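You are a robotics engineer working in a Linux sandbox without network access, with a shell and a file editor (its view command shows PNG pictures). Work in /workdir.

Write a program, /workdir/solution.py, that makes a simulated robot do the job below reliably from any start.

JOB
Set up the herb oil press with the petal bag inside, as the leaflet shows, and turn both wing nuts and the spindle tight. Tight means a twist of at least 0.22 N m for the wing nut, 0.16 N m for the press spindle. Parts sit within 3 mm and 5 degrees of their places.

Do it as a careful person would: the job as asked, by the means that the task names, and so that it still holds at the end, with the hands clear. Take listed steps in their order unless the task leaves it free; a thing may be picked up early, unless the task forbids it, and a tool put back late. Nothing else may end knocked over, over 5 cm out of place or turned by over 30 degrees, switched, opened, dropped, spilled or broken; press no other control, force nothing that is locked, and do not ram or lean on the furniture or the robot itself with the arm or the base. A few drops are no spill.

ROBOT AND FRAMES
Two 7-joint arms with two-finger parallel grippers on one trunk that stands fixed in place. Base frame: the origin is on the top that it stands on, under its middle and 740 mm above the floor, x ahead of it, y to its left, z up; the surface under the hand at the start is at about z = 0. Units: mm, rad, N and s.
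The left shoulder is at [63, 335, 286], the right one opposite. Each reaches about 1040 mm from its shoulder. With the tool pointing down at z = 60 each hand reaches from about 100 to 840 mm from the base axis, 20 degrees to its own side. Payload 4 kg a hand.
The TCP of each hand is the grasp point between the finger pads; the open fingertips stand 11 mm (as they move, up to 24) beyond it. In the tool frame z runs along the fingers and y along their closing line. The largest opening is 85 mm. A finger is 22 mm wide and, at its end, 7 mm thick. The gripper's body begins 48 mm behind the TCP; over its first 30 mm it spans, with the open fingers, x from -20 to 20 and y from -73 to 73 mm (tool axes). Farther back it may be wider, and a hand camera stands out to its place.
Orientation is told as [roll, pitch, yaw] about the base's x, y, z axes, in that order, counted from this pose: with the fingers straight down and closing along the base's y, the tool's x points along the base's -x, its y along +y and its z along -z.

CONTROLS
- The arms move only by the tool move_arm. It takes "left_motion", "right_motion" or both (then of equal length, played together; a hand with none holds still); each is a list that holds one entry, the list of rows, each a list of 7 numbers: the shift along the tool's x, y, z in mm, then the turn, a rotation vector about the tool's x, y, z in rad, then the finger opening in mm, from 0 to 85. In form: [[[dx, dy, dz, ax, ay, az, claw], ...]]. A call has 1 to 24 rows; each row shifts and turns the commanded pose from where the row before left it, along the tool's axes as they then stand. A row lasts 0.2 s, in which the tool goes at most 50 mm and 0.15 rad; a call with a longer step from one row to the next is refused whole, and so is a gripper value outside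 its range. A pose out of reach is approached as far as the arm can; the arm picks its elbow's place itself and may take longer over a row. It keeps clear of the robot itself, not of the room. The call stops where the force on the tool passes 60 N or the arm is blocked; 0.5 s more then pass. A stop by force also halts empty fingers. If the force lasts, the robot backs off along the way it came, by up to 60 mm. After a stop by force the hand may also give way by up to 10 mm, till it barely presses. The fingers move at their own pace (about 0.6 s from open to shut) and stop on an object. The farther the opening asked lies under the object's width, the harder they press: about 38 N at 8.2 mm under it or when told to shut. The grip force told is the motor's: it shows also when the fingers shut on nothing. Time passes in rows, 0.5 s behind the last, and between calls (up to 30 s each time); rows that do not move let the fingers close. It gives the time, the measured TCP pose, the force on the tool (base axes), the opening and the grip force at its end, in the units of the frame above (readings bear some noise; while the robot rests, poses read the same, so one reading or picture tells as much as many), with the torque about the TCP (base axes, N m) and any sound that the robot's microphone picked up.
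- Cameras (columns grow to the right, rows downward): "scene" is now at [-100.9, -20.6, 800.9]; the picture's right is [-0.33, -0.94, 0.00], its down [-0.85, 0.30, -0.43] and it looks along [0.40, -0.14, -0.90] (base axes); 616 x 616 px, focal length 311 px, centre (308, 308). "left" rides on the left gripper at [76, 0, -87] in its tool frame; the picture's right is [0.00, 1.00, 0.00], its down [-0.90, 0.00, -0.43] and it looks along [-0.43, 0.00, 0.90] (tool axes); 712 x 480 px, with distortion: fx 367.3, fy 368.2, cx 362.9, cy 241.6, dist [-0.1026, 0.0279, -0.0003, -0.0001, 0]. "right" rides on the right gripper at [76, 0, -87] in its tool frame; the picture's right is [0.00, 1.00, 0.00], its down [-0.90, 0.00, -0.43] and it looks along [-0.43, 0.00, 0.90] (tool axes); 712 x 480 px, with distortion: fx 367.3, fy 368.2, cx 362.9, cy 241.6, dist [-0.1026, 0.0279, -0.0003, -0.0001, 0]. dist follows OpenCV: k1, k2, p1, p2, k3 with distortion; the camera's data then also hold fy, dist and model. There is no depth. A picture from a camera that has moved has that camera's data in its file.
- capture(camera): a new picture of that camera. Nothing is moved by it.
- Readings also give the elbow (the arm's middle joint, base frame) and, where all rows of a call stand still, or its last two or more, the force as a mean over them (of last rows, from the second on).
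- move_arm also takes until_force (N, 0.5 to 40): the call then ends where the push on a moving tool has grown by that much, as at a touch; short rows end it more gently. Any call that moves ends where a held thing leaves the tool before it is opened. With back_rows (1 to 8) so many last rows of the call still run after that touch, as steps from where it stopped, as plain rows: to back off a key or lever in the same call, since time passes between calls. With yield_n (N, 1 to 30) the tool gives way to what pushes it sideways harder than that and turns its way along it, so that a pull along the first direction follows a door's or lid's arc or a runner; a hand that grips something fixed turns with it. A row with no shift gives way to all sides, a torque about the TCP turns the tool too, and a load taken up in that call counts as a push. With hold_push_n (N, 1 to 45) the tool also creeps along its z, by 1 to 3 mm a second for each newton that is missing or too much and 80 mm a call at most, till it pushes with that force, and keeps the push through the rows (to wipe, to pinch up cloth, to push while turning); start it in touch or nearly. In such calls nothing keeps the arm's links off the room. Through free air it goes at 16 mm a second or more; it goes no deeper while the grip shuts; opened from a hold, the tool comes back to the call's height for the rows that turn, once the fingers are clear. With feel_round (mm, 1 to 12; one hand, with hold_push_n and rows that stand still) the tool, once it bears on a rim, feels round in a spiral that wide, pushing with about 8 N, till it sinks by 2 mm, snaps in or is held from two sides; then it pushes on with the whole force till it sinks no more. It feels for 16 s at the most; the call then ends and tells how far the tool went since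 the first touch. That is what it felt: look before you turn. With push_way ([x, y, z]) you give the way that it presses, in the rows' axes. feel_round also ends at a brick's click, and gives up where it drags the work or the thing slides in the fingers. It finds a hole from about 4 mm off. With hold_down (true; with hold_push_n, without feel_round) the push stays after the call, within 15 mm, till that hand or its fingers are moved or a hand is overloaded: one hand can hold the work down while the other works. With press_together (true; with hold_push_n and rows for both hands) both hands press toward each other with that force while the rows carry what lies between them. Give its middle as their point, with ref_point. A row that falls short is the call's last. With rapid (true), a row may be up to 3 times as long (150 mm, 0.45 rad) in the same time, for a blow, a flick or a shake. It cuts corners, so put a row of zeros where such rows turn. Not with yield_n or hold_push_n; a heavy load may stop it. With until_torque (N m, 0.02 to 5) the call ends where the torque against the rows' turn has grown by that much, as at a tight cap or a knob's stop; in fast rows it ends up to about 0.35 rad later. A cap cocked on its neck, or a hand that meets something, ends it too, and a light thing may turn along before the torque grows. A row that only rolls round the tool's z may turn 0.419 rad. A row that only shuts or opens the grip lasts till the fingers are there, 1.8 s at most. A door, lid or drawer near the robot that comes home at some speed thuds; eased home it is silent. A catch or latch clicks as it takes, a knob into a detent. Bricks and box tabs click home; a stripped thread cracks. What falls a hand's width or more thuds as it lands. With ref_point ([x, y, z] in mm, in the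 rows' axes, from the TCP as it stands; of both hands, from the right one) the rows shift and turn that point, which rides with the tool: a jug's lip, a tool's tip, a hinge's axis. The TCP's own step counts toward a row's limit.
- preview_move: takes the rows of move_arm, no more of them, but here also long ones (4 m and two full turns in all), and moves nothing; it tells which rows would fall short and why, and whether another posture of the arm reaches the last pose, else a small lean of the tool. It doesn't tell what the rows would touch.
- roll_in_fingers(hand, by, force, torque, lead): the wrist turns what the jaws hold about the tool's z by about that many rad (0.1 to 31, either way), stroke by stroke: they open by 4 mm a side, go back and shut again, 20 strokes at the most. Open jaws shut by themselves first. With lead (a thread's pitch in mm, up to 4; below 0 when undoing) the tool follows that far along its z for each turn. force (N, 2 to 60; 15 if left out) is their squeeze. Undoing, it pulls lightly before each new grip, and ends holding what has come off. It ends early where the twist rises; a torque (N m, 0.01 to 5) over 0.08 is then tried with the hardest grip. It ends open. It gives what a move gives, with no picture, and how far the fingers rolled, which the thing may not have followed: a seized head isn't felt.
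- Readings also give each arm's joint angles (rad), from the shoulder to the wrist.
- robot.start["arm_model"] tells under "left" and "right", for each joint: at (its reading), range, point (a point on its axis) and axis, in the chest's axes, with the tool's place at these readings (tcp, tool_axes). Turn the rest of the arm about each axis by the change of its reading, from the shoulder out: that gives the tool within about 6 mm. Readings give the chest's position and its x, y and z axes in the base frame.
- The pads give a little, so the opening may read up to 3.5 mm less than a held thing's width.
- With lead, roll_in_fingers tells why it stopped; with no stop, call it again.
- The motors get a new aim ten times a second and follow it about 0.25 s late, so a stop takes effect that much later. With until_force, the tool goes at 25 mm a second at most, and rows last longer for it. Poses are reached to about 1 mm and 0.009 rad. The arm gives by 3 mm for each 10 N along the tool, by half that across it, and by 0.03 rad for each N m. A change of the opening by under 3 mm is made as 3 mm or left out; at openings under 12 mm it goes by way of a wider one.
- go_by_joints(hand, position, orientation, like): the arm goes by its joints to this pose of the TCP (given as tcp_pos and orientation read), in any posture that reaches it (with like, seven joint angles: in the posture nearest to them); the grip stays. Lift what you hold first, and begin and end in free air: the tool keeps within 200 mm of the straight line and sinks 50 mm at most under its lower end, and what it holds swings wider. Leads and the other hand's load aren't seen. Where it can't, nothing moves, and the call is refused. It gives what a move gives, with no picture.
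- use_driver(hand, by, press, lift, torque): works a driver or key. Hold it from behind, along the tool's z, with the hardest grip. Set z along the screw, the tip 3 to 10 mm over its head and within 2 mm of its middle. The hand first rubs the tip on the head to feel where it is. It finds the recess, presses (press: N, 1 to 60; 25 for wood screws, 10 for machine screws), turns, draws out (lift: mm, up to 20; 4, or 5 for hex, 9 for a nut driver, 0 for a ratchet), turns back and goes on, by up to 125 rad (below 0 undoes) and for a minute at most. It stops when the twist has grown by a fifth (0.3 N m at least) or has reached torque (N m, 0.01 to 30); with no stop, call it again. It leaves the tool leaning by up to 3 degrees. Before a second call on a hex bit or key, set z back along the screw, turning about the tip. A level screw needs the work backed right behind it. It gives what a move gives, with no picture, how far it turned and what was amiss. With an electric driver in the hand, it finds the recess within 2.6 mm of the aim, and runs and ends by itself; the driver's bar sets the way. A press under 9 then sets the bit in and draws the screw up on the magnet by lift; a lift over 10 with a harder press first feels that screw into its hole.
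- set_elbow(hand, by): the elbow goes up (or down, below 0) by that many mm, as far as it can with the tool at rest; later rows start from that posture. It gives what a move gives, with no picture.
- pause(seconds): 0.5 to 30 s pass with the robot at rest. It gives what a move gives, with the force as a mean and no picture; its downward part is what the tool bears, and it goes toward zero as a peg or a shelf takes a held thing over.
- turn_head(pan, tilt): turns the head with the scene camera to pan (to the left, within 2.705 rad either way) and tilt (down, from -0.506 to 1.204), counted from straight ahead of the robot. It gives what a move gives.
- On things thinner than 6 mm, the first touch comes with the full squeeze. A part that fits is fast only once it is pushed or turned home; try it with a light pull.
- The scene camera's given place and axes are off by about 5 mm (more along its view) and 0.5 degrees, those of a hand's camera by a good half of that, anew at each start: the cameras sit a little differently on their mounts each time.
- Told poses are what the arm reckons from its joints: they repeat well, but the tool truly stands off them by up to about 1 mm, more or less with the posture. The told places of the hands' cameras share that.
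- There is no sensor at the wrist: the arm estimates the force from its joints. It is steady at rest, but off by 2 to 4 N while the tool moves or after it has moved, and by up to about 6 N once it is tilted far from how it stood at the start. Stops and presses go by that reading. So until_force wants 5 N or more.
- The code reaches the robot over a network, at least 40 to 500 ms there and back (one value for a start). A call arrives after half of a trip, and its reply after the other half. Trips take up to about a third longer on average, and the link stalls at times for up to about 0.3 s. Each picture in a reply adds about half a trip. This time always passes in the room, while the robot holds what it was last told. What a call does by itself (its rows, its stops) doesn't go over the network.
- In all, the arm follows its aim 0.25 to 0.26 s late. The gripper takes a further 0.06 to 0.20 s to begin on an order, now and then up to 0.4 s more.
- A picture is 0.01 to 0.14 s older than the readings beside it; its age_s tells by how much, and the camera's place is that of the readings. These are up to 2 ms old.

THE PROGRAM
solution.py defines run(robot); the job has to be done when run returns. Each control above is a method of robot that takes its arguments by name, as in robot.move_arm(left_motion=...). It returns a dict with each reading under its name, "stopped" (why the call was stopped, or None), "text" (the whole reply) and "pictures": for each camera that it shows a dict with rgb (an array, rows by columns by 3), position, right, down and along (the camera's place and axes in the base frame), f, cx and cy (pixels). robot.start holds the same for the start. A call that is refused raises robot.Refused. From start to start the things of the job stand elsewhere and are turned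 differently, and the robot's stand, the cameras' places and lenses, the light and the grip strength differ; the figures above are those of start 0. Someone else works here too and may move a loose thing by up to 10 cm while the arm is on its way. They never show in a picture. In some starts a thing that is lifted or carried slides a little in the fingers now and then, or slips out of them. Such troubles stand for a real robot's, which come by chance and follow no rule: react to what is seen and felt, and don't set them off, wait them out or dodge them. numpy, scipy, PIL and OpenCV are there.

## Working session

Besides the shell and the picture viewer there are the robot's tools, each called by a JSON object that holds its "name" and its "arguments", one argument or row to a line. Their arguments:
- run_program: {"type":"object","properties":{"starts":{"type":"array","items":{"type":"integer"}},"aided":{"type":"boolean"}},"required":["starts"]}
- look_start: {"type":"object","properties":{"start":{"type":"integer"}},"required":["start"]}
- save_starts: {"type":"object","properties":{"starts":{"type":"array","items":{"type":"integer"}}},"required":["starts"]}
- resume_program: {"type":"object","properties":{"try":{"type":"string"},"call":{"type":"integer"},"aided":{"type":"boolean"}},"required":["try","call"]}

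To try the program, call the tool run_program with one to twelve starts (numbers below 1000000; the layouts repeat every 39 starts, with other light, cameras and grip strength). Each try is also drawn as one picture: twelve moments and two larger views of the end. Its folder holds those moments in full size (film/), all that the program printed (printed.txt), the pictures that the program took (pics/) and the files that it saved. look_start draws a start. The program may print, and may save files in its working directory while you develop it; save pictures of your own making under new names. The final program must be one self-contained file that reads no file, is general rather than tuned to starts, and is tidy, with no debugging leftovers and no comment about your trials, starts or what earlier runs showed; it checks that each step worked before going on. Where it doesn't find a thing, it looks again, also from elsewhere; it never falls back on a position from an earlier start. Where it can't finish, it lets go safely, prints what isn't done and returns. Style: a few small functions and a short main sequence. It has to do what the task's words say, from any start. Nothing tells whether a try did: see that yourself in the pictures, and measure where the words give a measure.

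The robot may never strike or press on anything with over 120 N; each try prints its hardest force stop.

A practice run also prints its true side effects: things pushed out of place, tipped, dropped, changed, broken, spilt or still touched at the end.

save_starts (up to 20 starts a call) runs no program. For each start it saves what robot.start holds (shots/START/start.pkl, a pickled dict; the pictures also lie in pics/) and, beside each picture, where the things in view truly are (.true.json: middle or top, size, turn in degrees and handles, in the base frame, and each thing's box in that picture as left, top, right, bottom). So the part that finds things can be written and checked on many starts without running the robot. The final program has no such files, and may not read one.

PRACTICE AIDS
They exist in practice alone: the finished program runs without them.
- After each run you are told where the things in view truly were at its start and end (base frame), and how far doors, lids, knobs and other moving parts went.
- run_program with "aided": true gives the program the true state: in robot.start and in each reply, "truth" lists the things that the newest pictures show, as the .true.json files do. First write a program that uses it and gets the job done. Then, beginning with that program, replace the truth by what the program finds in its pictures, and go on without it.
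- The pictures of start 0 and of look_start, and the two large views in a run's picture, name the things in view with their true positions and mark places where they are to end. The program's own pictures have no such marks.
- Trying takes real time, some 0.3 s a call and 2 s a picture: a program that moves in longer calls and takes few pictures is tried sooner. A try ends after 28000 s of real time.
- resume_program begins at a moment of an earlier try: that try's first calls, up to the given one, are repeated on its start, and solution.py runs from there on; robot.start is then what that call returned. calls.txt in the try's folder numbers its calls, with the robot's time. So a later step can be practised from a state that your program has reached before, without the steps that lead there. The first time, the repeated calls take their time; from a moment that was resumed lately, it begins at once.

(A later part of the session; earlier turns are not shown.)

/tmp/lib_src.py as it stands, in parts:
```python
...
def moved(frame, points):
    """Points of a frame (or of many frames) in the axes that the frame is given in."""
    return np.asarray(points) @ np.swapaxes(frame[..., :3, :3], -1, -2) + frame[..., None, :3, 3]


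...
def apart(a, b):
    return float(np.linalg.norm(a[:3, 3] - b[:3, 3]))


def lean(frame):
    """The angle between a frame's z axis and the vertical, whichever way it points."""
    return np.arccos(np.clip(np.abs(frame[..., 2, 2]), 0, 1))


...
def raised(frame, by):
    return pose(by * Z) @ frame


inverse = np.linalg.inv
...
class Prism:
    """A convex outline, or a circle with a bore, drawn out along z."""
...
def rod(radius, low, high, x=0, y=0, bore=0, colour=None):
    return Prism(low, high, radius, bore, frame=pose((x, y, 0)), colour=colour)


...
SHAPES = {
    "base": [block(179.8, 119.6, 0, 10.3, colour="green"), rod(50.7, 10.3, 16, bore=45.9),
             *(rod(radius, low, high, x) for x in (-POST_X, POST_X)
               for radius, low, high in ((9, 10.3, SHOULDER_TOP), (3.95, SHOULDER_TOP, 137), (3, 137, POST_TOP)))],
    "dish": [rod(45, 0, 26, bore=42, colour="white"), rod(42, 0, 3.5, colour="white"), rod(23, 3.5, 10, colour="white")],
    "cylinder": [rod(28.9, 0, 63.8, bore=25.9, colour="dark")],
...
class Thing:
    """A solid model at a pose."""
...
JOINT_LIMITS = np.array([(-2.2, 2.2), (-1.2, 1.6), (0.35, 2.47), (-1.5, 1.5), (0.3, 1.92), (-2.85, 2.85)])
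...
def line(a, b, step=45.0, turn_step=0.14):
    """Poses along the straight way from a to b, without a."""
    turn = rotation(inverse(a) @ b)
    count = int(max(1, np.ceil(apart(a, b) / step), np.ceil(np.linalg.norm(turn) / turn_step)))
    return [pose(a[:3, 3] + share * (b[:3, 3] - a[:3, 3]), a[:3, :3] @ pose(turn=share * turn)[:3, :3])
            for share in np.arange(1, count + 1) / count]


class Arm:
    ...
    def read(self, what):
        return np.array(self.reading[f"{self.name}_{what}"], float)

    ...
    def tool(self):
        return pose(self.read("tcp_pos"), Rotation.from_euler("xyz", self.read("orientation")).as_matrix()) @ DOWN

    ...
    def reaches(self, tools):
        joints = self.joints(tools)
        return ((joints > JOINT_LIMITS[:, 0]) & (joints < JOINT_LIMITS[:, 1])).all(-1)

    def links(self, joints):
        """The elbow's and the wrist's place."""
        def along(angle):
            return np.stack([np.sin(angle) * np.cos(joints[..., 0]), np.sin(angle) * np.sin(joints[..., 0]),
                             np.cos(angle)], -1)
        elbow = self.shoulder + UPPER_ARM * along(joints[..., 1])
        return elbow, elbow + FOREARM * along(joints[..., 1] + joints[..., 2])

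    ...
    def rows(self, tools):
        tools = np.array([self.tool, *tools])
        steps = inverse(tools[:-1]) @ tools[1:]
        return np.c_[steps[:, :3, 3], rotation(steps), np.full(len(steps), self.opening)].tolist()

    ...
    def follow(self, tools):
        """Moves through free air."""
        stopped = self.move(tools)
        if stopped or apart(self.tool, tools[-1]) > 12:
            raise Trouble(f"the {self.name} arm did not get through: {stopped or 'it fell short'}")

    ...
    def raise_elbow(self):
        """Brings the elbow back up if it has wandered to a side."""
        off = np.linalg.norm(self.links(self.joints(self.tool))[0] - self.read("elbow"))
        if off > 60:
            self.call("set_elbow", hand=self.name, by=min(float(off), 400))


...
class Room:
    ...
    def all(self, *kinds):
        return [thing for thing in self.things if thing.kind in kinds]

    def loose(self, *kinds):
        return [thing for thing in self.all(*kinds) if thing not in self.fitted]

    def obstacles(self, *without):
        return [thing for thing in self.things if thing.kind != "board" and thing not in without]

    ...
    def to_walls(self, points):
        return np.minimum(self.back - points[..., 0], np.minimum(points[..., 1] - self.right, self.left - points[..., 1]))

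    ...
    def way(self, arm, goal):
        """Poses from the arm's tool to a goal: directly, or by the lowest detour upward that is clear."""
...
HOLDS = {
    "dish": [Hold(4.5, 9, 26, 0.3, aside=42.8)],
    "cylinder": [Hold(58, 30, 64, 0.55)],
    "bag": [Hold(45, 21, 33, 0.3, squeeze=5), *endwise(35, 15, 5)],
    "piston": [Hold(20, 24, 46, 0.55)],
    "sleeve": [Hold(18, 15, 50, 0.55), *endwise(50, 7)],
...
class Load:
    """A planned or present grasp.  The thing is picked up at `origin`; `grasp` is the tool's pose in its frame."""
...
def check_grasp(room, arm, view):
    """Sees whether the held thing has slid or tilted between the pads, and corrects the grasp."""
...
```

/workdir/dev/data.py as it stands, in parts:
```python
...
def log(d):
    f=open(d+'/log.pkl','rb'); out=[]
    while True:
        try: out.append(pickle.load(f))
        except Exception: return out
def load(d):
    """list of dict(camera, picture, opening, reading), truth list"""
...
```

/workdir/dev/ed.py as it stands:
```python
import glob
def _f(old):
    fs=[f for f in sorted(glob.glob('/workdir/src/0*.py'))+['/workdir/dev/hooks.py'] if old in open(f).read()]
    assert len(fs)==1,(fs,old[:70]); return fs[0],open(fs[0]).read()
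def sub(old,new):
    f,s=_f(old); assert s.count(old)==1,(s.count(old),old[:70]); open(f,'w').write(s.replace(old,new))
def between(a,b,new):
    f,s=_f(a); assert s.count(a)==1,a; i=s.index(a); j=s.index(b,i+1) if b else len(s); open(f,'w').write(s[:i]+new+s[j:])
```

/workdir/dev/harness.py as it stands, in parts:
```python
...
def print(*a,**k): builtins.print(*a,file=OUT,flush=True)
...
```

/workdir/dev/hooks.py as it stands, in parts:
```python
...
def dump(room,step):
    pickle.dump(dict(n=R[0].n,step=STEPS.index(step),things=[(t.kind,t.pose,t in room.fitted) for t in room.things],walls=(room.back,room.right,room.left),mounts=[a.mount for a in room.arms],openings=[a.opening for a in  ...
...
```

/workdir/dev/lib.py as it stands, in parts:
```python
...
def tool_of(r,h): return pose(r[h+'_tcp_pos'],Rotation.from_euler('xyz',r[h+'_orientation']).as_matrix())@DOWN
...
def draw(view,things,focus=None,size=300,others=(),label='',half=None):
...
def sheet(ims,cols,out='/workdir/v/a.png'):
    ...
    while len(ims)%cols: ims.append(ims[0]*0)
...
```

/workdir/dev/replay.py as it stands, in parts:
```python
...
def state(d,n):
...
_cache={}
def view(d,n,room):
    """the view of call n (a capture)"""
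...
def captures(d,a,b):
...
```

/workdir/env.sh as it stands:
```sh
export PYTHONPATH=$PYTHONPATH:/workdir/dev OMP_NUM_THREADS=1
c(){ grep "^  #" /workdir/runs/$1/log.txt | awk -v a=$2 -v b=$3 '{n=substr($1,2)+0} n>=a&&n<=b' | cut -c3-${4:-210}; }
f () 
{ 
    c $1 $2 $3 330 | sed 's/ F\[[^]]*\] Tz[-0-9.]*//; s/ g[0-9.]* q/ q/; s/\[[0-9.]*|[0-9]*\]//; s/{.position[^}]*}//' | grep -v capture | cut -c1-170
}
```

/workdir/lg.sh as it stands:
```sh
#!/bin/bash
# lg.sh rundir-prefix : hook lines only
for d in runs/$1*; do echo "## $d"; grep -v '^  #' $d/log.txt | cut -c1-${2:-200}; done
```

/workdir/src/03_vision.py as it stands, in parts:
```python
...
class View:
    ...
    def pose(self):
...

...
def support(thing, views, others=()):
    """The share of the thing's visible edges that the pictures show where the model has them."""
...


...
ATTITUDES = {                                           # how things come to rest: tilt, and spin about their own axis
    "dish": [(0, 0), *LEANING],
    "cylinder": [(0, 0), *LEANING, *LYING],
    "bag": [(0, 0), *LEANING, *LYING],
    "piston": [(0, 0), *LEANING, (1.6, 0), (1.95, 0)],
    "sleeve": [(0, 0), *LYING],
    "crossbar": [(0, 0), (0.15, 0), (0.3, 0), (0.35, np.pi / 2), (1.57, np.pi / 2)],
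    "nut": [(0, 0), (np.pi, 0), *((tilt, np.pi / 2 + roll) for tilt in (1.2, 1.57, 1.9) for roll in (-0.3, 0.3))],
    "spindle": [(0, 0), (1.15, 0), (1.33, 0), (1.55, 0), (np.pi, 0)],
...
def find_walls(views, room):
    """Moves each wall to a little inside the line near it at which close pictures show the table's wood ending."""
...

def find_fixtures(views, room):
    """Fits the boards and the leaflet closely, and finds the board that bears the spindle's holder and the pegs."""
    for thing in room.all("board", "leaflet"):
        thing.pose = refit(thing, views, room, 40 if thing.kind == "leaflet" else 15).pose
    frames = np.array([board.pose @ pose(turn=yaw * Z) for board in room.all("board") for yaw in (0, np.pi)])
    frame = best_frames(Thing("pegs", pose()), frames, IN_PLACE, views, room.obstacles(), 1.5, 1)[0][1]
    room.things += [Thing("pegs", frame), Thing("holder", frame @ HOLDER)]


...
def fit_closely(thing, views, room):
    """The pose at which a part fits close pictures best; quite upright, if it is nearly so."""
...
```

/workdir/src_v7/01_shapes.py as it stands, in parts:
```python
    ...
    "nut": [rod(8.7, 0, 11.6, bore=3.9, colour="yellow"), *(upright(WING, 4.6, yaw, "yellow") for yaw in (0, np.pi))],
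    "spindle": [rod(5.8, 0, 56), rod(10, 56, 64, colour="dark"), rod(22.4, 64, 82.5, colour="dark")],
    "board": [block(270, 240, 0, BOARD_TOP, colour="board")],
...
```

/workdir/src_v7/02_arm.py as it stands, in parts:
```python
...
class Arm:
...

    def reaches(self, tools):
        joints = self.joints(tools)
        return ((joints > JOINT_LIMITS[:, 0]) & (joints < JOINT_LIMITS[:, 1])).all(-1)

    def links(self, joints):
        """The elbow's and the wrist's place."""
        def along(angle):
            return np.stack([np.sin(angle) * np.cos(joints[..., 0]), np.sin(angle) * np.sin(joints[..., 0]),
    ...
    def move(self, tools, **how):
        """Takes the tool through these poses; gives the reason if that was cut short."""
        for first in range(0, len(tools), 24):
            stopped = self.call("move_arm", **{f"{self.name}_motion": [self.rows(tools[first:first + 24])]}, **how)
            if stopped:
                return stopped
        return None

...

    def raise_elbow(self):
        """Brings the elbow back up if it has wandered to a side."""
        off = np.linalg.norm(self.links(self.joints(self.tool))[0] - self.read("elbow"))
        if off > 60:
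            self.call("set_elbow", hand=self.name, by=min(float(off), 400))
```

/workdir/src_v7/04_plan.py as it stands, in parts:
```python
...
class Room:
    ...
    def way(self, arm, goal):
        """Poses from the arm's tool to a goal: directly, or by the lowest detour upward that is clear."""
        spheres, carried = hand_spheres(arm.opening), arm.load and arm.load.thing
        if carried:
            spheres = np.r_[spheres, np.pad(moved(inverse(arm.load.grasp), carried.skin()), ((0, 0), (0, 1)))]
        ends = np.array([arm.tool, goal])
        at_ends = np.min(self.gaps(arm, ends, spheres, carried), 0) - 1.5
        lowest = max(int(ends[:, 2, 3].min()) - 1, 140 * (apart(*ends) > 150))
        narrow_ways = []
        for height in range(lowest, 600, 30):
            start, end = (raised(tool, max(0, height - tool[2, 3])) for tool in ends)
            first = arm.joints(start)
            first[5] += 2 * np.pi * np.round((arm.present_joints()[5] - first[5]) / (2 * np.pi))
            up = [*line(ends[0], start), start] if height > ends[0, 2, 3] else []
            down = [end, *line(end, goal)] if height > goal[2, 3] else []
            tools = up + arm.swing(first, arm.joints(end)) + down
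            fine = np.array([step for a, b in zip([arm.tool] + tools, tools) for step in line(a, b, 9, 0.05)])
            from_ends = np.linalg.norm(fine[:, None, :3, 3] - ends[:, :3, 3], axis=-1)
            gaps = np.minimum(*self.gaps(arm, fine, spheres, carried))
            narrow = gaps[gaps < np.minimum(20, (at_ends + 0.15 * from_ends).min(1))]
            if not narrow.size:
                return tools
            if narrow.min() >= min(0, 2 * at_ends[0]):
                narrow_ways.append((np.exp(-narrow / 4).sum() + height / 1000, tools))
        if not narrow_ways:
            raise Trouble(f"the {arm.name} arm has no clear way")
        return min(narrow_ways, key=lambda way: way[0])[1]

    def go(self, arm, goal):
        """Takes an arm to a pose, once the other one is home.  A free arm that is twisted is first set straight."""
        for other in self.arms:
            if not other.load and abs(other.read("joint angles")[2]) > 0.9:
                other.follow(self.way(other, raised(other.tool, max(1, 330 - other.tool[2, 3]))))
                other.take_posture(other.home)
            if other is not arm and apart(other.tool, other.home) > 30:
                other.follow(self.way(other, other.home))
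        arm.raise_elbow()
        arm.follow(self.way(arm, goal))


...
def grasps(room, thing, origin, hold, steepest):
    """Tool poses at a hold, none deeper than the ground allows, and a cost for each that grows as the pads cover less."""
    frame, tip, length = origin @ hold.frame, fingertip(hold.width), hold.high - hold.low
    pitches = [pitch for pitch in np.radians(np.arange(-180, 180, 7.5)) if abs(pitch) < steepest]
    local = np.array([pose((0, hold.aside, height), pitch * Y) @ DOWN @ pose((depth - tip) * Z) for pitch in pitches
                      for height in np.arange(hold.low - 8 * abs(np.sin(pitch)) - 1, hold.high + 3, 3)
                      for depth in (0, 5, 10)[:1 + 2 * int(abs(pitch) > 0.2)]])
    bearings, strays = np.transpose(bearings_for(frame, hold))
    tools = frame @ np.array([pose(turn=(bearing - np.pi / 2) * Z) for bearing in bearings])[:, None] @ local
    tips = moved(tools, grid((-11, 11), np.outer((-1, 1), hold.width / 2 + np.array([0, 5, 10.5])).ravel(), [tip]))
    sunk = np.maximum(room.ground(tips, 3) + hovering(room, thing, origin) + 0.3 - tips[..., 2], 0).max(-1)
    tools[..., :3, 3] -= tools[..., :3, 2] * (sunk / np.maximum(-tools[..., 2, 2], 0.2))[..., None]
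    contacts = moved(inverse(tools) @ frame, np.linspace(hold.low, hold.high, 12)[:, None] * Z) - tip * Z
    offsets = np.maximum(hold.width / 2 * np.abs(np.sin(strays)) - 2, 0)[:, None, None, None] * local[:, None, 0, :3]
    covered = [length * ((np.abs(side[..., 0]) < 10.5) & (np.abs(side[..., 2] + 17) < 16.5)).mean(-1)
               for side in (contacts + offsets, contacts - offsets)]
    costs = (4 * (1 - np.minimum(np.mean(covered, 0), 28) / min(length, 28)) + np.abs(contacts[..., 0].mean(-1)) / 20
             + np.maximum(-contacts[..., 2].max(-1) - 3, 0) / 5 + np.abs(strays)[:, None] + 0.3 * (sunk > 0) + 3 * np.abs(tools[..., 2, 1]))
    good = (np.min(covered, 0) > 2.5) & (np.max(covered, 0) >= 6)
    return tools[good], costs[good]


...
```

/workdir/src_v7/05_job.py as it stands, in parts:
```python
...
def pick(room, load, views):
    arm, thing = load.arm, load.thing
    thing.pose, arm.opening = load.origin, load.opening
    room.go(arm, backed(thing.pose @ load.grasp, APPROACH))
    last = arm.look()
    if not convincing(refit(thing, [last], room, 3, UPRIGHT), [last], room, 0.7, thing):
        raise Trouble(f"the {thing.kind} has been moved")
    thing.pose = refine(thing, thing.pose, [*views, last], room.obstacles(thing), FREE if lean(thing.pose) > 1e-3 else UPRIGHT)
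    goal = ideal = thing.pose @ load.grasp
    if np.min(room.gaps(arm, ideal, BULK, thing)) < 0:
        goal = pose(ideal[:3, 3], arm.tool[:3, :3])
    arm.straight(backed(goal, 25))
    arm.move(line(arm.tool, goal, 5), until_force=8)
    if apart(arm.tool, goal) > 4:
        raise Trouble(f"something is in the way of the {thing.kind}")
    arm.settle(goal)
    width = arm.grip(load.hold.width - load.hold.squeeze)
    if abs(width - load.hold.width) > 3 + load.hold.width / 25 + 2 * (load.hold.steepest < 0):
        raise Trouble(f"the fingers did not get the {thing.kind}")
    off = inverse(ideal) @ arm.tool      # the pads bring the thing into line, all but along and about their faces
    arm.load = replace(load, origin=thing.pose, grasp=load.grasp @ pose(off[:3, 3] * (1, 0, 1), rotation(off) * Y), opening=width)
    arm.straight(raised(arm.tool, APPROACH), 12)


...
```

View /workdir/v/a.png

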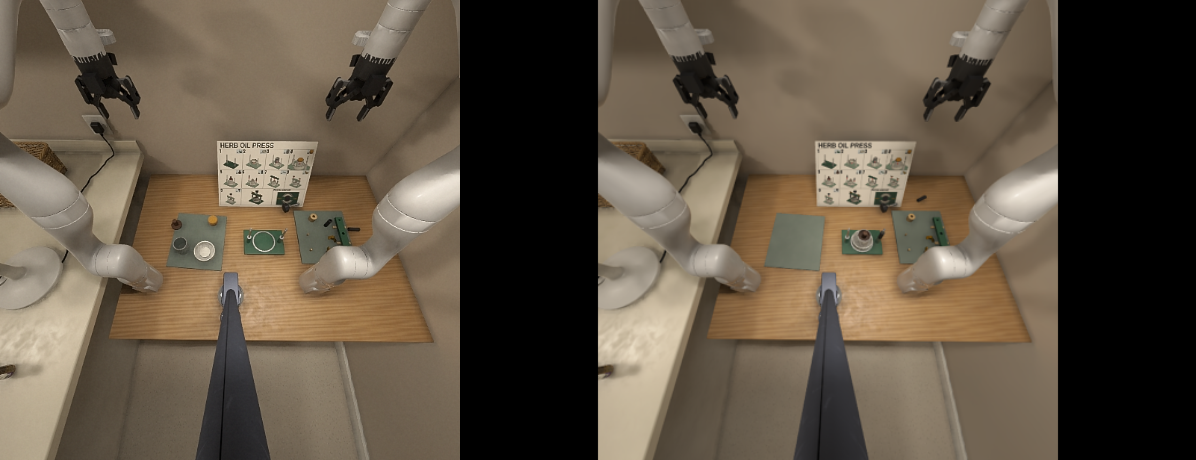

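```bash
cd /workdir; . ./env.sh; python3 - <<'EOF'
from ed import *
sub('''            find_fixtures(views, room)
''','''            find_fixtures(views, room)
            find_walls(views, room)
''')
sub('''        for first in range(0, len(tools), 24):
            stopped''','''        tools = [step for a, b in zip([self.tool, *tools], tools) for step in line(a, b, 49, 0.148)]
        for first in range(0, len(tools), 24):
            stopped''')
sub('''    def reaches(self, tools):
        joints = self.joints(tools)
        return ((joints > JOINT_LIMITS[:, 0]) & (joints < JOINT_LIMITS[:, 1])).all(-1)
''','''    def reaches(self, tools):
        return (self.beyond_limits(tools) < 0).all(-1)

    def beyond_limits(self, tools):
        joints = self.joints(tools)
        return np.maximum(JOINT_LIMITS[:, 0] - joints, joints - JOINT_LIMITS[:, 1])
''')
sub('''            first = arm.joints(start)
''','''            if (arm.beyond_limits(np.array([start, end])) > np.maximum(arm.beyond_limits(ends), 0) + 0.04)[:, 1:5].any():
                continue
            first = arm.joints(start)
''')
sub('''    def raise_elbow(self):
        """Brings the elbow back up if it has wandered to a side."""''','''    def raise_elbow(self, tolerance):
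        """Brings the elbow back up if it has wandered to a side."""''')
sub('''        if off > 60:
''','''        if off > tolerance:
''')
sub('''                other.follow(self.way(other, raised(other.tool, max(1, 330 - other.tool[2, 3]))))
''','''                self.travel(other, self.lifted(other))
''')
sub('''                other.follow(self.way(other, other.home))
        arm.raise_elbow()
        arm.follow(self.way(arm, goal))
''','''                self.travel(other, other.home)
        self.travel(arm, goal)
''')
sub('''    def go(self, arm, goal):''','''    def travel(self, arm, goal):
        """Follows the way to a goal.  The elbow wanders as the hand turns, so near a wall it is set right every few rows."""
        tools = self.way(arm, goal)
        while tools:
            slack = self.to_walls(arm.links(arm.joints(np.array(tools)))[0]).min() - 125
            arm.raise_elbow(np.clip(slack / 2, 35, 70))
            count = int(max(slack / 12, 6))
            count += 2 * (len(tools) <= count + 2)
            arm.follow(tools[:count])
            tools = tools[count:]

    def go(self, arm, goal):''')
EOF
./lg.sh 030_start65 150 | sed -n '/#5[6-9][0-9] /,$p' | grep -v "sight_base\|find_base\|lower\|^pick" | cut -c1-135 | awk '{k=$0; sub(/#[0-9]+/,"",k); sub(/\[[0-9]+s\]/,"",k); if(k!=p)print; p=k}' | head -60
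```

```text
twist_rises #579 True calls 4 T 0.52 [0s]
turn_nut #580 calls 33 [0s]
confirm #582 [ 239. -119.  136.] err[ 0.7 -0.6 -0.4] t0/0 local [-0.1 -0.3  0. ] [0s]
carry_out #582 ==== nut done t=1088.6 real=1354 [11s]
next_move #582 spindle shift 29 right w12/28 tilt 17>3 to [ 490. -492.    6.] [8s]
inspect #586 spindle [ 441. -340.   19.] err[ 1.3 -0.6 -1. ] t80/83 moved 2.2 sup 0.63 [1s]
check_grasp #595 [ 482. -457.   43.] err[ 0.8 -3.  -5.8] t75/75 sup 0.73 SLID [ 2.3  0.  -4.2] [-0.   3.9 -0. ] [0s]
next_move #601 nut shift 34 right w18/34 tilt 8>3 to [ 444. -324.   16.] [1s]
inspect #607 nut [ 410. -371.   17.] err[ 1.4 -0.7 -1. ] t91/91 moved 1.1 sup 0.89 [1s]
next_move #607 nut shift 30 right w18/34 tilt 3>2 to [ 387. -495.   17.] [1s]
TROUBLE #615: the fingers did not get the nut @ pick < bring < advance < carry_out
look_again #646 spi[ 479 -454   14] nut[ 410 -371   17] [1s]
next_move #646 nut shift 35 right w18/34 tilt 3>3 to [ 387. -495.   17.] [1s]
inspect #650 nut [ 406. -367.   17.] err[ 0.5 -1.3 -0.7] t91/90 moved 5.1 sup 0.84 [1s]
next_move #650 nut shift 34 right w18/34 tilt 1>0 to [ 387. -495.   16.] [1s]
TROUBLE #658: the fingers did not get the nut @ pick < bring < advance < carry_out
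look_again #689 spi[ 479 -454   14] nut[ 407 -367   17] [1s]
next_move #689 nut shift 39 right w18/34 tilt 1>1 to [ 387. -495.   16.] [1s]
inspect #693 nut [ 403. -365.   18.] err[ 0.7 -0.5  0.1] t90/90 moved 4.3 sup 0.84 [1s]
next_move #693 nut shift 37 right w41.5/57.5 tilt 17>17 to [ 387. -495.   15.] [8s]
TROUBLE #700: the fingers did not get the nut @ pick < bring < advance < carry_out
TROUBLE #798: no nut is to be seen @ look_again < recover < carry_out < _run_code < _run_module_as_main
look_again #829 spi[ 479 -454   14] nut[ 413 -379    6] [5s]
next_move #829 nut stand 14 right w41.5/57.5 tilt 11>15 to [ 450. -334.    0.] [1s]
inspect #833 nut [ 411. -377.    9.] err[  2.2  -7.  -12.1] t167/73 moved 3.9 sup 0.53 [1s]
next_move #833 spindle shift 33 right w45/61 tilt 3>3 to [ 490. -522.    6.] [9s]
inspect #838 spindle [ 480. -455.   16.] err[ 1.7 -2.4  0.3] t70/75 moved 2.6 sup 0.63 [1s]
check_grasp #847 [ 479. -486.   43.] err[-2.5 -3.9 -5.5] t72/72 sup 0.67 SLID [ 1.9  0.  -4.5] [-0. -0. -0.] [0s]
next_move #853 spindle shift 35 right w45/61 tilt 3>3 to [ 460. -518.    6.] [8s]
inspect #857 spindle [ 486. -485.   15.] err[ 0.1 -2.3 -0.9] t78/75 moved 6.5 sup 0.66 [1s]
check_grasp #868 [ 479. -487.   44.] err[-1.9 -4.  -5.7] t69/69 sup 0.75 SLID [ 5.2 -0.  -2.7] [-0.  -2.6 -0. ] [0s]
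next_move #874 spindle shift 38 right w12/28 tilt 3>3 to [ 460. -518.    6.] [8s]
inspect #880 spindle [ 482. -483.   15.] err[-0.3 -1.8 -0.9] t78/75 moved 2.7 sup 0.67 [1s]
TROUBLE #892: the spindle has tilted in the fingers @ check_grasp < set_down < bring < advance < carry_out
TROUBLE #897: the spindle has tilted in the fingers @ check_grasp < set_down < put_aside < let_go < recover < carry_out
check_grasp #901 [ 481. -484.   48.] err[  8.4  13.6 -17.7] t71/63 sup 0.74 [0s]
put_aside #907  [0s]
look_again #998 spi[ 473 -504   16] nut[ 410 -376   20] [20s]
next_move #998 nut shift 53 right w18/34 tilt 19>37 to [ 360. -104.   27.] [3s]
inspect #1004 nut [ 411. -376.   11.] err[  2.3  -6.1 -10.2] t164/73 moved 9.4 sup 0.55 [1s]
next_move #1004 nut shift 60 right w18/34 tilt 42>41 to [370.  83.  23.] [1s]
TROUBLE #1015: the nut has tilted in the fingers @ check_grasp < set_down < bring < advance < carry_out
put_aside #1018  [0s]
look_again #1052 spi[ 473 -504   16] nut[370  92  11] [2s]
next_move #1052 nut fit 6 left w18/26 tilt 3>0 to [239.  21. 131.] [2s]
inspect #1057 nut [369.  92.  11.] err[ 0.8 -0.2 -0.6] t0/0 moved 1.4 sup 0.82 [1s]
next_move #1057 nut fit 5 left w18/34 tilt 0>0 to [239.  21. 131.] [2s]
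check_grasp #1067 [239.  21. 180.] err[ 1.6 -0.4  0.1] t0/1 sup 0.91 [0s]
confirm #1074 [239.  22. 143.] err[ 1.  -0.2 -0.1] t0/0 local [-0.1 -0.5  0. ] [0s]
twist_rises #1107 True calls 0 T 0.53 [0s]
turn_nut #1108 calls 29 [0s]
confirm #1110 [240.  21. 136.] err[ 1.7 -0.7  0.3] t0/0 local [ 0.1 -0.4  0. ] [0s]
carry_out #1110 ==== nut done t=2414.5 real=2681 [160s]
next_move #1110 spindle stand 14 right w45/61 tilt 34>45 to [ 360. -288.    9.] [3s]
inspect #1115 holder [ 358.8 -288.6   22.8] t0 moved 1.2 sup 0.89 [1s]
inspect #1122 spindle [ 472. -503.   15.] err[ 0.6 -1.4 -1.1] t73/75 moved 2.0 sup 0.59 [1s]
next_move #1122 spindle stand 13 right w45/61 tilt 28>45 to [ 359. -289.    9.] [2s]
check_grasp #1134 [ 360. -290.  105.] err[ 1.  -2.  -4.7] t2/2 sup 0.82 SLID [ 3.1 -0.  -2.4] [-0.   2.4  0. ] [0s]
check_grasp #1138 [ 363. -293.  114.] err[ 0.5 -1.8 -4.6] t2/2 sup 0.83 [0s]
check_grasp #1144 [ 359. -288.   90.] err[ 0.6 -1.  -4.8] t0/0 sup 0.82 [0s]
```

```bash
cd /workdir; . ./env.sh; f 030_start65 610 615; f 030_start50 324 328; f 030_start72 212 216; cat > /tmp/t19.py <<'EOF'
from lib import *
import replay
ims=[]
for d,n in (('030_start65',615),('030_start50',328),('030_start72',216)):
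    d='runs/'+d; room,_=replay.state(d,n); caps=replay.captures(d,n-14,n)[-3:]; L=log(d)
    tool=tool_of(L[n][2],'right'); nut=min(room.loose('nut'),key=lambda t:np.linalg.norm(t.middle-tool[:3,3]))
    vs=[replay.view(d,c,room) for c in caps]; nut.pose=fit_closely(nut,vs[:2],room)
    ims+=[draw(v,[nut],nut,250,label=f'{d[-2:]} {c}',half=None if i else 110) for i,(c,v) in enumerate(zip(caps,vs))]
    g=inverse(nut.pose)@tool; print(d[-2:],nut.pose[:3].round(2).tolist(),'tool in nut',g[:3].round(2).tolist())
sheet(ims,3)
EOF
python3 /tmp/t19.py
```

```text
#611 t1155.4 r 1  p[413.5,-373.2,62.2] o[0.023,-0.047,2.967] op34.0/34.1 q[0.1,0.6,0.3,2.1,-0.3,0.6,0.2]   
#612 t1157.2 r 5 {'until_force': 8} p[411.9,-371.5,37.0] o[0.021,-0.038,2.976] op34.0/34.1 q[0.1,0.6,0.3,2.1,-0.3,0.5,0.3]   
#613 t1158.2 r 1  p[412.2,-373.3,38.0] o[0.014,-0.047,2.967] op34.0/34.1 q[0.1,0.6,0.3,2.1,-0.3,0.5,0.3]   
#614 t1159.2 r 1  p[412.0,-372.1,36.8] o[0.014,-0.049,2.967] op34.0/34.1 q[0.1,0.6,0.3,2.1,-0.3,0.5,0.3]   
#615 t1161.2 r 1  p[412.4,-372.7,38.0] o[0.016,-0.051,2.965] op8.0/12.0 q[0.1,0.6,0.3,2.1,-0.3,0.5,0.3]   
#325 t721.1 r 1  p[403.2,-158.0,59.6] o[0.002,0.004,-0.257] op57.5/57.9 q[0.4,0.6,-0.1,2.0,0.1,0.5,2.3]   
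#326 t722.9 r 5 {'until_force': 8} p[403.1,-158.7,35.7] o[0.002,0.004,-0.255] op57.5/57.9 q[0.4,0.6,-0.1,2.1,0.2,0.5,2.3]   
#327 t723.9 r 1  p[403.5,-157.2,35.4] o[-0.003,0.001,-0.262] op57.5/57.9 q[0.4,0.6,-0.1,2.1,0.2,0.5,2.3]   
#328 t725.2 r 1  p[404.4,-156.0,38.7] o[-0.003,0.0,-0.262] op31.5/32.7 q[0.4,0.6,-0.1,2.0,0.2,0.5,2.3]   
#212 t422.4 r 1  p[389.8,-355.8,61.6] o[0.031,0.0,1.094] op57.5/58.0 q[0.1,0.5,0.3,2.2,-0.3,0.5,-1.6]   
#213 t424.3 r 6 {'until_force': 8} p[389.5,-355.9,36.2] o[0.04,0.003,1.094] op57.5/58.0 q[0.1,0.6,0.3,2.2,-0.4,0.4,-1.6]   
#214 t425.1 r 1  p[388.3,-355.8,36.6] o[0.033,0.0,1.094] op57.5/58.0 q[0.1,0.6,0.2,2.2,-0.4,0.4,-1.6]   
#215 t426.0 r 1  p[389.5,-355.8,36.4] o[0.033,0.0,1.094] op57.5/58.0 q[0.1,0.6,0.2,2.2,-0.4,0.4,-1.6]   
#216 t427.2 r 1  p[390.4,-355.9,38.4] o[0.033,-0.002,1.094] op31.5/32.8 q[0.1,0.6,0.3,2.2,-0.4,0.4,-1.6]   
65 [[-0.67, 0.73, 0.17, 408.57], [0.13, -0.11, 0.99, -381.72], [0.73, 0.68, -0.02, 17.22]] tool in nut [[-0.72, 0.0, -0.7, 13.86], [0.7, -0.01, -0.72, 15.92], [-0.01, -1.0, 0.01, 9.08]]
50 [[-0.25, -0.05, -0.97, 414.61], [-0.94, -0.23, 0.25, -160.77], [-0.24, 0.97, 0.01, 18.02]] tool in nut [[-0.0, -0.97, 0.24, -6.88], [-0.01, -0.24, -0.97, 19.54], [1.0, -0.01, -0.01, 11.21]]
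72 [[-0.83, -0.27, 0.48, 381.77], [0.46, 0.13, 0.88, -367.92], [-0.3, 0.95, 0.02, 17.67]] tool in nut [[-0.03, 0.94, 0.34, -7.97], [0.01, 0.34, -0.94, 18.96], [-1.0, -0.02, -0.02, 15.02]]
```

View /workdir/v/a.png

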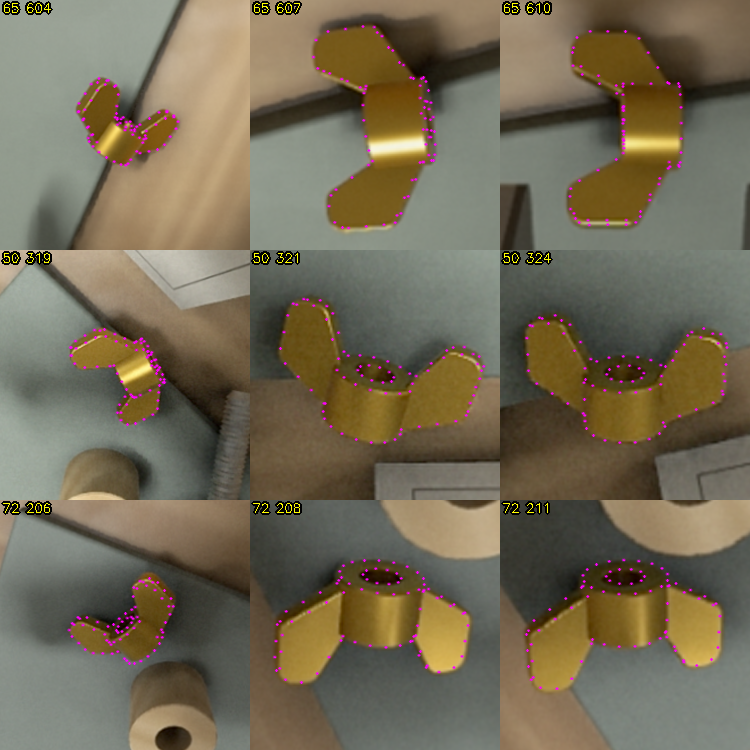

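```bash
cd /workdir; . ./env.sh; python3 - <<'EOF'
from ed import *
between('''    offsets = np.maximum(hold.width / 2 * np.abs(np.sin(strays)) - 2, 0)''','''    return tools[good], costs[good]''','''
    def covered(inset):
        """The length of the hold that each pad covers; at an askew hold one side lies deeper than the other."""
        offsets = np.maximum(hold.width / 2 * np.abs(np.sin(strays)) + inset * (hold.skew > 0), 0)[:, None, None, None] * local[:, None, 0, :3]
        return [length * ((np.abs(side[..., 0]) < 10.5) & (np.abs(side[..., 2] + 17) < 16.5)).mean(-1)
                for side in (contacts + offsets, contacts - offsets)]

    costs = (4 * (1 - np.minimum(np.mean(covered(1), 0), 28) / min(length, 28)) + np.abs(contacts[..., 0].mean(-1)) / 20
             + np.maximum(-contacts[..., 2].max(-1) - 3, 0) / 5 + np.abs(strays)[:, None] + 0.3 * (sunk > 0) + 3 * np.abs(tools[..., 2, 1]))
    good = (np.min(covered(-1.5), 0) > 2.5) & (np.max(covered(-1.5), 0) >= 6)
''')
sub('''    if abs(width - load.hold.width) > 3 + load.hold.width / 25 + 2 * (load.hold.steepest < 0):
''','''    if abs(width - load.hold.width) > 3 + load.hold.width / 25 + 4 * (load.hold.steepest < 0) or width < arm.opening + 1.5:
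''')
sub('''                self.travel(other, self.lifted(other))
''','''                self.travel(other, self.clear_above(other))
''')
sub('''    def go(self, arm, goal):''','''    def clear_above(self, arm):
        """A pose well above the things that an arm can go to from where it is."""
        above = raised(arm.tool, max(1, 330 - arm.tool[2, 3]))
        return above if arm.reaches(above) or not arm.reaches(arm.tool) else arm.home

    def go(self, arm, goal):''')
EOF
cat > /tmp/t19.py <<'EOF'
from lib import *
import replay
ims=[]
d='runs/030_start65'; room,_=replay.state(d,833); caps=replay.captures(d,829,833); nut=room.loose('nut')[0]
vs=[replay.view(d,c,room) for c in caps]; p0=nut.pose
for extra in ([],[(t,np.pi/2+r) for t in (1.3,1.7) for r in (-.9,.9,1.57)]):
    ATTITUDES['nut']+=extra; nut.pose=p0; t=time.time(); nut.pose=fit_closely(nut,vs[-2:],room); print(nut.middle,nut.pose[2],support(nut,vs[-2:]),time.time()-t)
    ims+=[draw(v,[nut],nut,230,label=f'{c}') for c,v in zip(caps[-2:],vs[-2:])]
L=log('runs/030_start46')
for d,n in (('runs/030_start46',423),('runs/030_start56',610)):
    room,_=replay.state(d,n); v=replay.view(d,n,room); sp=room.loose('spindle')[0]; L=log(d)
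    tr=[t for t in v.truth if 'spindle' in t['name']][0]; print(tr['centre'],tr['tilt'],tr['size'],v.tool[:3,3])
    sp.pose=pose(np.subtract(tr['centre'],(0,0,42))); ims.append(draw(v,[sp],sp,230,label='truth',half=240))
    sp.pose=pose(np.subtract([241,-47,194] if n==423 else [233,-98,195],(0,0,41.25))); ims.append(draw(v,[sp],sp,230,label='mine',half=240))
sheet(ims,4)
EOF
python3 /tmp/t19.py
```

```text
[ 412.22 -377.75    6.66] [ 0.12  0.19 -0.97 17.58] 0.5359216242793824 0.5037086009979248
[ 410.15 -370.52   20.76] [ 0.95  0.13  0.29 17.56] 0.8651616354428198 0.5328140258789062
[238.0, -49.0, 199.0] 1 [46.0, 46.0, 84.0] [237.2 -49.2 239.6]
[237.0, -97.0, 200.0] 1 [46.0, 46.0, 84.0] [236.7 -97.5 240.2]
```

View /workdir/v/a.png

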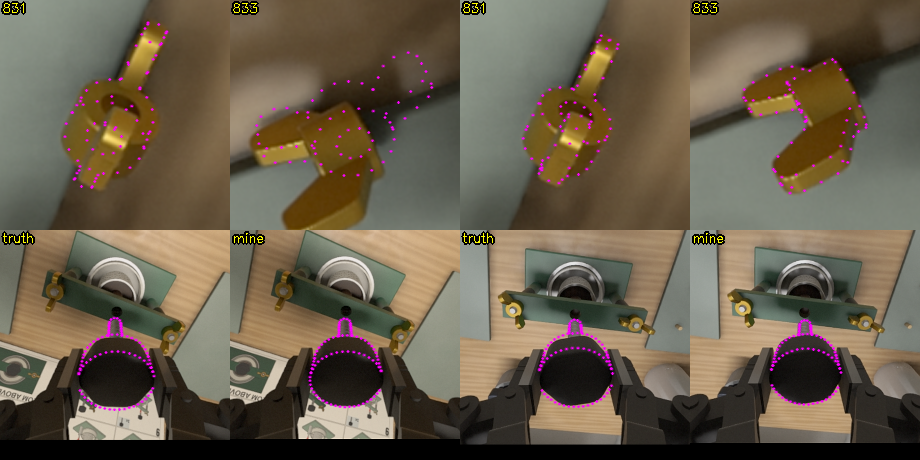

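```bash
cd /workdir; . ./env.sh; python3 - <<'EOF'
from ed import *
sub('''*((tilt, np.pi / 2 + roll) for tilt in (1.2, 1.57, 1.9) for roll in (-0.3, 0.3))],''','''*((tilt, np.pi / 2 + roll) for tilt in (1.2, 1.57, 1.9) for roll in (-0.9, -0.3, 0.3, 0.9, 1.57))],''')
EOF
cat > /tmp/t19.py <<'EOF'
from lib import *
import replay
ims=[]
for d,ns in (('runs/030_start46',(423,0)),('runs/030_start56',(610,0)),('runs/030_start50',(677,))):
  for n in ns:
    n=n or replay.captures(d,0,9999)[-1]
    room,_=replay.state(d,n); v=replay.view(d,n,room); sp=room.loose('spindle')[0]
    tr=[t for t in v.truth if 'spindle' in t['name']][0]
    sp.pose=pose(np.subtract(tr['centre'],(0,0,42)))
    k=Thing('spindle',sp.pose,sp.prisms[2:]); im=draw(v,[],k,300,label=str(n)); im=(255*(np.clip(im/255.*2.2,0,1))).astype('u1'); ims.append(im)
d='runs/030_start65'; room,_=replay.state(d,857); v=replay.view(d,857,room); sp=room.loose('spindle')[0]; k=Thing('spindle',sp.pose,sp.prisms[2:]); im=draw(v,[],k,300,half=120); ims.append((255*(np.clip(im/255.*1.8,0,1))).astype('u1'))
sheet(ims,3)
EOF
python3 /tmp/t19.py
```

```text
(no output)
```

View /workdir/v/a.png

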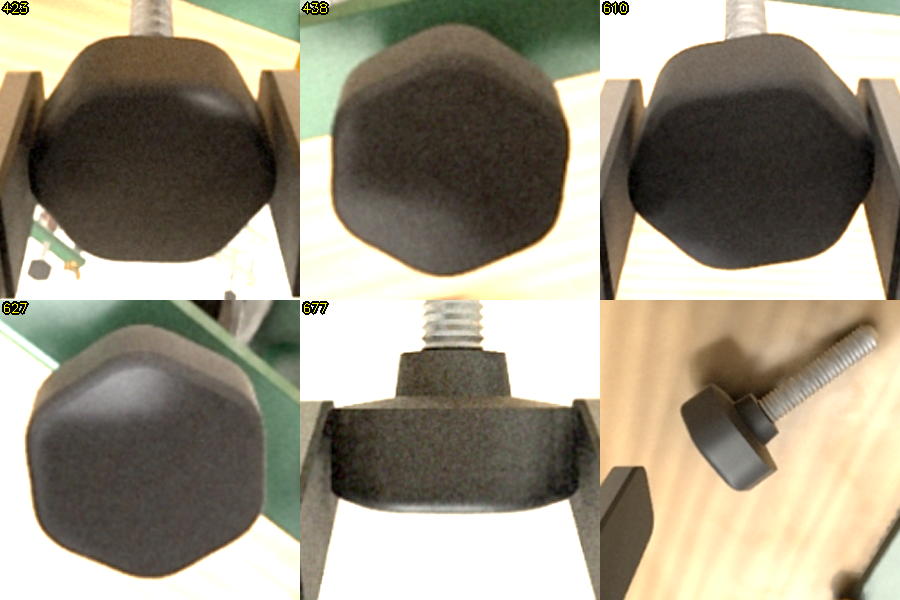

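```bash
cd /workdir; . ./env.sh; cat > /tmp/t20.py <<'EOF'
from lib import *
import replay,re,pickle
cases=[]
for d in sorted(glob.glob('runs/02[0-2]_*')+glob.glob('runs/030_*')):
    txt=open(d+'/log.txt').read()
    for m in re.finditer(r'^inspect #(\d+) spindle',txt,re.M):
        n=int(m.group(1)); room,_=replay.state(d,n); caps=replay.captures(d,n-12,n)[-2:]; vs=[replay.view(d,c,room) for c in caps]
        tr=[t for t in vs[-1].truth if 'spindle' in t['name']]; b=[t for t in vs[-1].truth if 'base' in t['name']]
        if tr and room.loose('spindle'): cases.append((d,n,caps,tr[0]))
pickle.dump(cases,open('/tmp/spcases.pkl','wb')); print(len(cases),[c[3]['tilt'] for c in cases])
EOF
python3 /tmp/t20.py
cat > /tmp/t21.py <<'EOF'
from lib import *
import replay,pickle
cases=pickle.load(open('/tmp/spcases.pkl','rb'))
def hexo(R,F):
    return [(r*np.cos(a+k*np.pi/3),r*np.sin(a+k*np.pi/3)) for k in range(6) for r,a in ((R,-0.14),(R,0.14))]
A0=list(ATTITUDES['spindle']); A1=[(t,s) for t,_ in A0 for s in ((0,np.pi/6) if 0<t<3 else (0,))]
M={'now':(SHAPES['spindle'],A0),
'r21.8':([rod(5.8,0,56),rod(10,56,65,colour='dark'),rod(21.8,66,82.5,colour='dark')],A0),
'r21.6b':([rod(5.8,0.5,56),rod(10,56,66,colour='dark'),rod(21.6,66,83,colour='dark')],A0),
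'hex':([rod(5.8,0.5,56),rod(10,56,66,colour='dark'),Prism(66,83,outline=hexo(22.6,0),colour='dark')],A1)}
sel=sys.argv[1:]
res={k:[] for k in sel}
for d,n,caps,tr in cases:
    room,_=replay.state(d,n); vs=[replay.view(d,c,room) for c in caps]; sp=room.loose('spindle')[0]; p0=sp.pose; room.things.remove(sp)
    for k in sel:
        SHAPES['spindle'],ATTITUDES['spindle']=M[k]; th=Thing('spindle',p0); room.things.append(th); th.pose=fit_closely(th,vs,room)
        c=moved(th.pose,[42*Z])[0]; res[k].append([*(c-tr['centre']),np.degrees(np.arccos(th.pose[2,2]))-tr['tilt'],support(th,vs,room.obstacles(th)),tr['tilt']]); room.things.remove(th)
    if len(replay._cache)>1: replay._cache.clear()
for k,r in res.items():
    r=np.array(r); ly=r[:,5]>30
    print(k,'lying rms',np.sqrt((r[ly,:4]**2).mean(0)),'tilt errs',r[ly,3].round().astype(int),'sup',r[ly,4].mean().round(2),r[ly,4].min().round(2),'\n   upright rms',np.sqrt((r[~ly,:4]**2).mean(0)),'mean z',r[~ly,2].mean().round(1),'sup',r[~ly,4].mean().round(2),r[~ly,4].min().round(2))
EOF
(python3 /tmp/t21.py now r21.8 > /tmp/o0 2>&1 & python3 /tmp/t21.py r21.6b hex > /tmp/o1 2>&1; wait; cat /tmp/o0 /tmp/o1)
```

```text
35 [83, 83, 83, 0, 0, 0, 0, 0, 67, 0, 0, 0, 0, 0, 0, 0, 75, 0, 75, 0, 75, 0, 69, 0, 67, 0, 83, 75, 75, 75, 75, 0, 75, 0, 83]
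now lying rms [1.   0.89 0.86 2.77] tilt errs [-1  2  5  4 -1 -2  1  0 -2 -3 -5  3  3 -2 -2  3] sup 0.61 0.55 
   upright rms [0.77 0.58 2.16 0.  ] mean z -2.1 sup 0.64 0.6
r21.8 lying rms [0.76 0.77 0.57 0.93] tilt errs [ 0  1 -2 -1  0  1  1 -2  1  0  0  0  0  0 -1 -1] sup 0.68 0.61 
   upright rms [0.78 0.47 1.39 0.  ] mean z -1.4 sup 0.78 0.73
r21.6b lying rms [0.79 0.95 0.9  1.34] tilt errs [-3 -1 -1 -2  0  1  2 -2 -1  0  0  0  0 -1  1  0] sup 0.67 0.6 
   upright rms [0.77 0.45 1.61 0.  ] mean z -1.6 sup 0.77 0.72
hex lying rms [0.78 1.04 1.02 1.1 ] tilt errs [ 0 -1 -1 -1  1  1  2 -2 -2  0  1  1  1 -1  0  1] sup 0.67 0.62 
   upright rms [0.74 0.5  1.72 0.  ] mean z -1.7 sup 0.83 0.75
```

```bash
cd /workdir; . ./env.sh; python3 - <<'EOF'
s=open('/tmp/t21.py').read()
s=s.replace("sel=sys.argv[1:]","""M['a']=([rod(5.8,0,56),rod(10,56,66,colour='dark'),rod(21.8,66,81.5,colour='dark')],A0)
M['b']=([rod(5.8,0,56),rod(10,56,66,colour='dark'),rod(21.6,65.5,81.5,colour='dark')],A0)
M['c']=([rod(5.8,0,56),rod(10,56,66,colour='dark'),rod(21.9,65.5,81,colour='dark')],A0)
M['d']=([rod(5.8,0,56),rod(10,56,66,colour='dark'),rod(21.8,66,81,colour='dark'),rod(19.5,81,84,colour='dark')],A0)
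sel=sys.argv[1:]""")
open('/tmp/t21.py','w').write(s)
EOF
(python3 /tmp/t21.py a b > /tmp/o0 2>&1 & python3 /tmp/t21.py c d > /tmp/o1 2>&1; wait; cat /tmp/o0 /tmp/o1)
```

```text
a lying rms [0.94 0.63 0.51 1.05] tilt errs [-1 -1 -1 -2 -1  0  1 -1  1 -1 -1 -1 -1 -1  1 -2] sup 0.69 0.63 
   upright rms [0.78 0.51 0.55 0.  ] mean z -0.5 sup 0.78 0.73
b lying rms [0.96 0.7  0.59 1.09] tilt errs [-1 -1 -1 -2 -1  0  1 -1  1 -1 -1  0 -1 -1 -2 -2] sup 0.7 0.64 
   upright rms [0.76 0.48 0.41 0.  ] mean z -0.3 sup 0.77 0.71
c lying rms [1.07 0.74 0.53 0.95] tilt errs [-1 -1 -1 -1 -1  0  1 -1  0 -1 -1  0 -1 -1 -1 -2] sup 0.71 0.65 
   upright rms [0.8  0.52 0.35 0.  ] mean z -0.1 sup 0.78 0.73
d lying rms [1.24 0.9  1.12 1.48] tilt errs [-1 -1 -2 -2  1  2  2  2  1 -2 -1  2  1  1  2  0] sup 0.62 0.55 
   upright rms [0.75 0.52 0.41 0.  ] mean z 0.1 sup 0.64 0.57
```

```bash
cd /workdir; . ./env.sh; python3 - <<'EOF'
from ed import *
sub('''rod(10, 56, 64, colour="dark"), rod(22.4, 64, 82.5, colour="dark")]''','''rod(10, 56, 65.5, colour="dark"), rod(21.9, 65.5, 81, colour="dark")]''')
EOF
cat > /tmp/t22.py <<'EOF'
from lib import *
import replay,re
for d in sorted(glob.glob('runs/022_*')+glob.glob('runs/030_*')):
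    txt=open(d+'/log.txt').read()
    for m in re.finditer(r'^check_grasp #(\d+) ',txt,re.M):
        n=int(m.group(1))
        if not re.findall(r'^next_move #\d+ (\w+)',txt[:m.start()],re.M)[-1]=='spindle': continue
        room,_=replay.state(d,n); v=replay.view(d,n,room); tr=[t for t in v.truth if 'spindle' in t['name']][0]
        if tr['tilt']>2: continue
        sp=room.loose('spindle')[0]; arm=min(room.arms,key=lambda a:apart(a.tool,v.tool)); o=f"{d[-2:]} {n} lean{np.degrees(lean(v.tool)):.0f}"
        true=pose(np.subtract(tr['centre'],(0,0,42)))
        for off in ((0,0,0),(2,0,0),(-2,0,0),(0,0,-6)):
            believed=pose(v.tool[:3,:3]@off)@true
            arm.opening=35; arm.load=Load(arm,sp,HOLDS['spindle'][0],true,inverse(believed)@arm.tool,45.6)
            try: check_grasp(room,arm,v); o+=' '+str((v.tool[:3,:3].T@(sp.pose[:3,3]-true[:3,3]))[[0,2]].round(1))
            except Trouble as e: o+=' TILT'
        print(o); replay._cache.clear()
EOF
python3 /tmp/t22.py
```

```text
23 673 lean45 [0. 0.] [-1.3 -0.5] [-2. -0.] [-1.4 -0.4]
23 692 lean0 [0. 0.] [2. 0.] [-0.4  1.1] [ 1.  -0.3]
t4 610 lean45 [0. 0.] [ 0.  -1.3] [-2. -0.] [ 0.  -1.3]
t4 631 lean0 [0. 0.] [2. 0.] [ 1.2 -0.4] [ 0.9 -0.1]
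46 403 lean67 [0. 0.] [-0.6  2.6] [-0.6  2.6] [-3.1  8.3]
46 423 lean0 [0. 0.] [ 0.8 -1.1] [ 0.8 -1.1] [ 0.8 -1.2]
50 677 lean60 [ 0. -0.] [ 2. -0.] [ 3.6 -4.9] [ 3.4 -4.7]
50 697 lean0 [0. 0.] [-0.1 -1.7] [-2.  0.] [-0.1 -1.7]
56 590 lean30 [-0. -0.] [ 1.8 -3.1] [-2. -0.] [ 1.7 -3. ]
56 610 lean0 [0. 0.] [ 0.1 -0.7] [-2.  0.] [ 0.  -0.7]
65 1134 lean45 [0. 0.] TILT [-2. -0.] TILT
65 1138 lean45 [0. 0.] TILT [-2.  0.] TILT
65 1144 lean47 [0. 0.] [-2.6  1.3] [-2. -0.] [-2.3  0.7]
65 1148 lean47 [-2.6 -0.2] [-2.7 -0.1] [-2.  0.] [-2.6 -0.2]
65 1156 lean45 [0. 0.] [-1.2  0.2] [-2.  0.] [-1.2  0.1]
65 1167 lean47 [-2. -1.] [-2.2 -0.7] [-2. -0.] [-1.9 -1.1]
65 1216 lean0 [0. 0.] [-0.3 -0.2] [-0.3 -0.2] [-0.3 -0.3]
69 595 lean37 [0. 0.] [ 3.2 -5.8] [ 3.2 -5.8] [ 3.2 -5.8]
69 616 lean0 [0. 0.] [ 0.3 -0.3] [ 0.3 -0.3] [ 0.4 -0.4]
```

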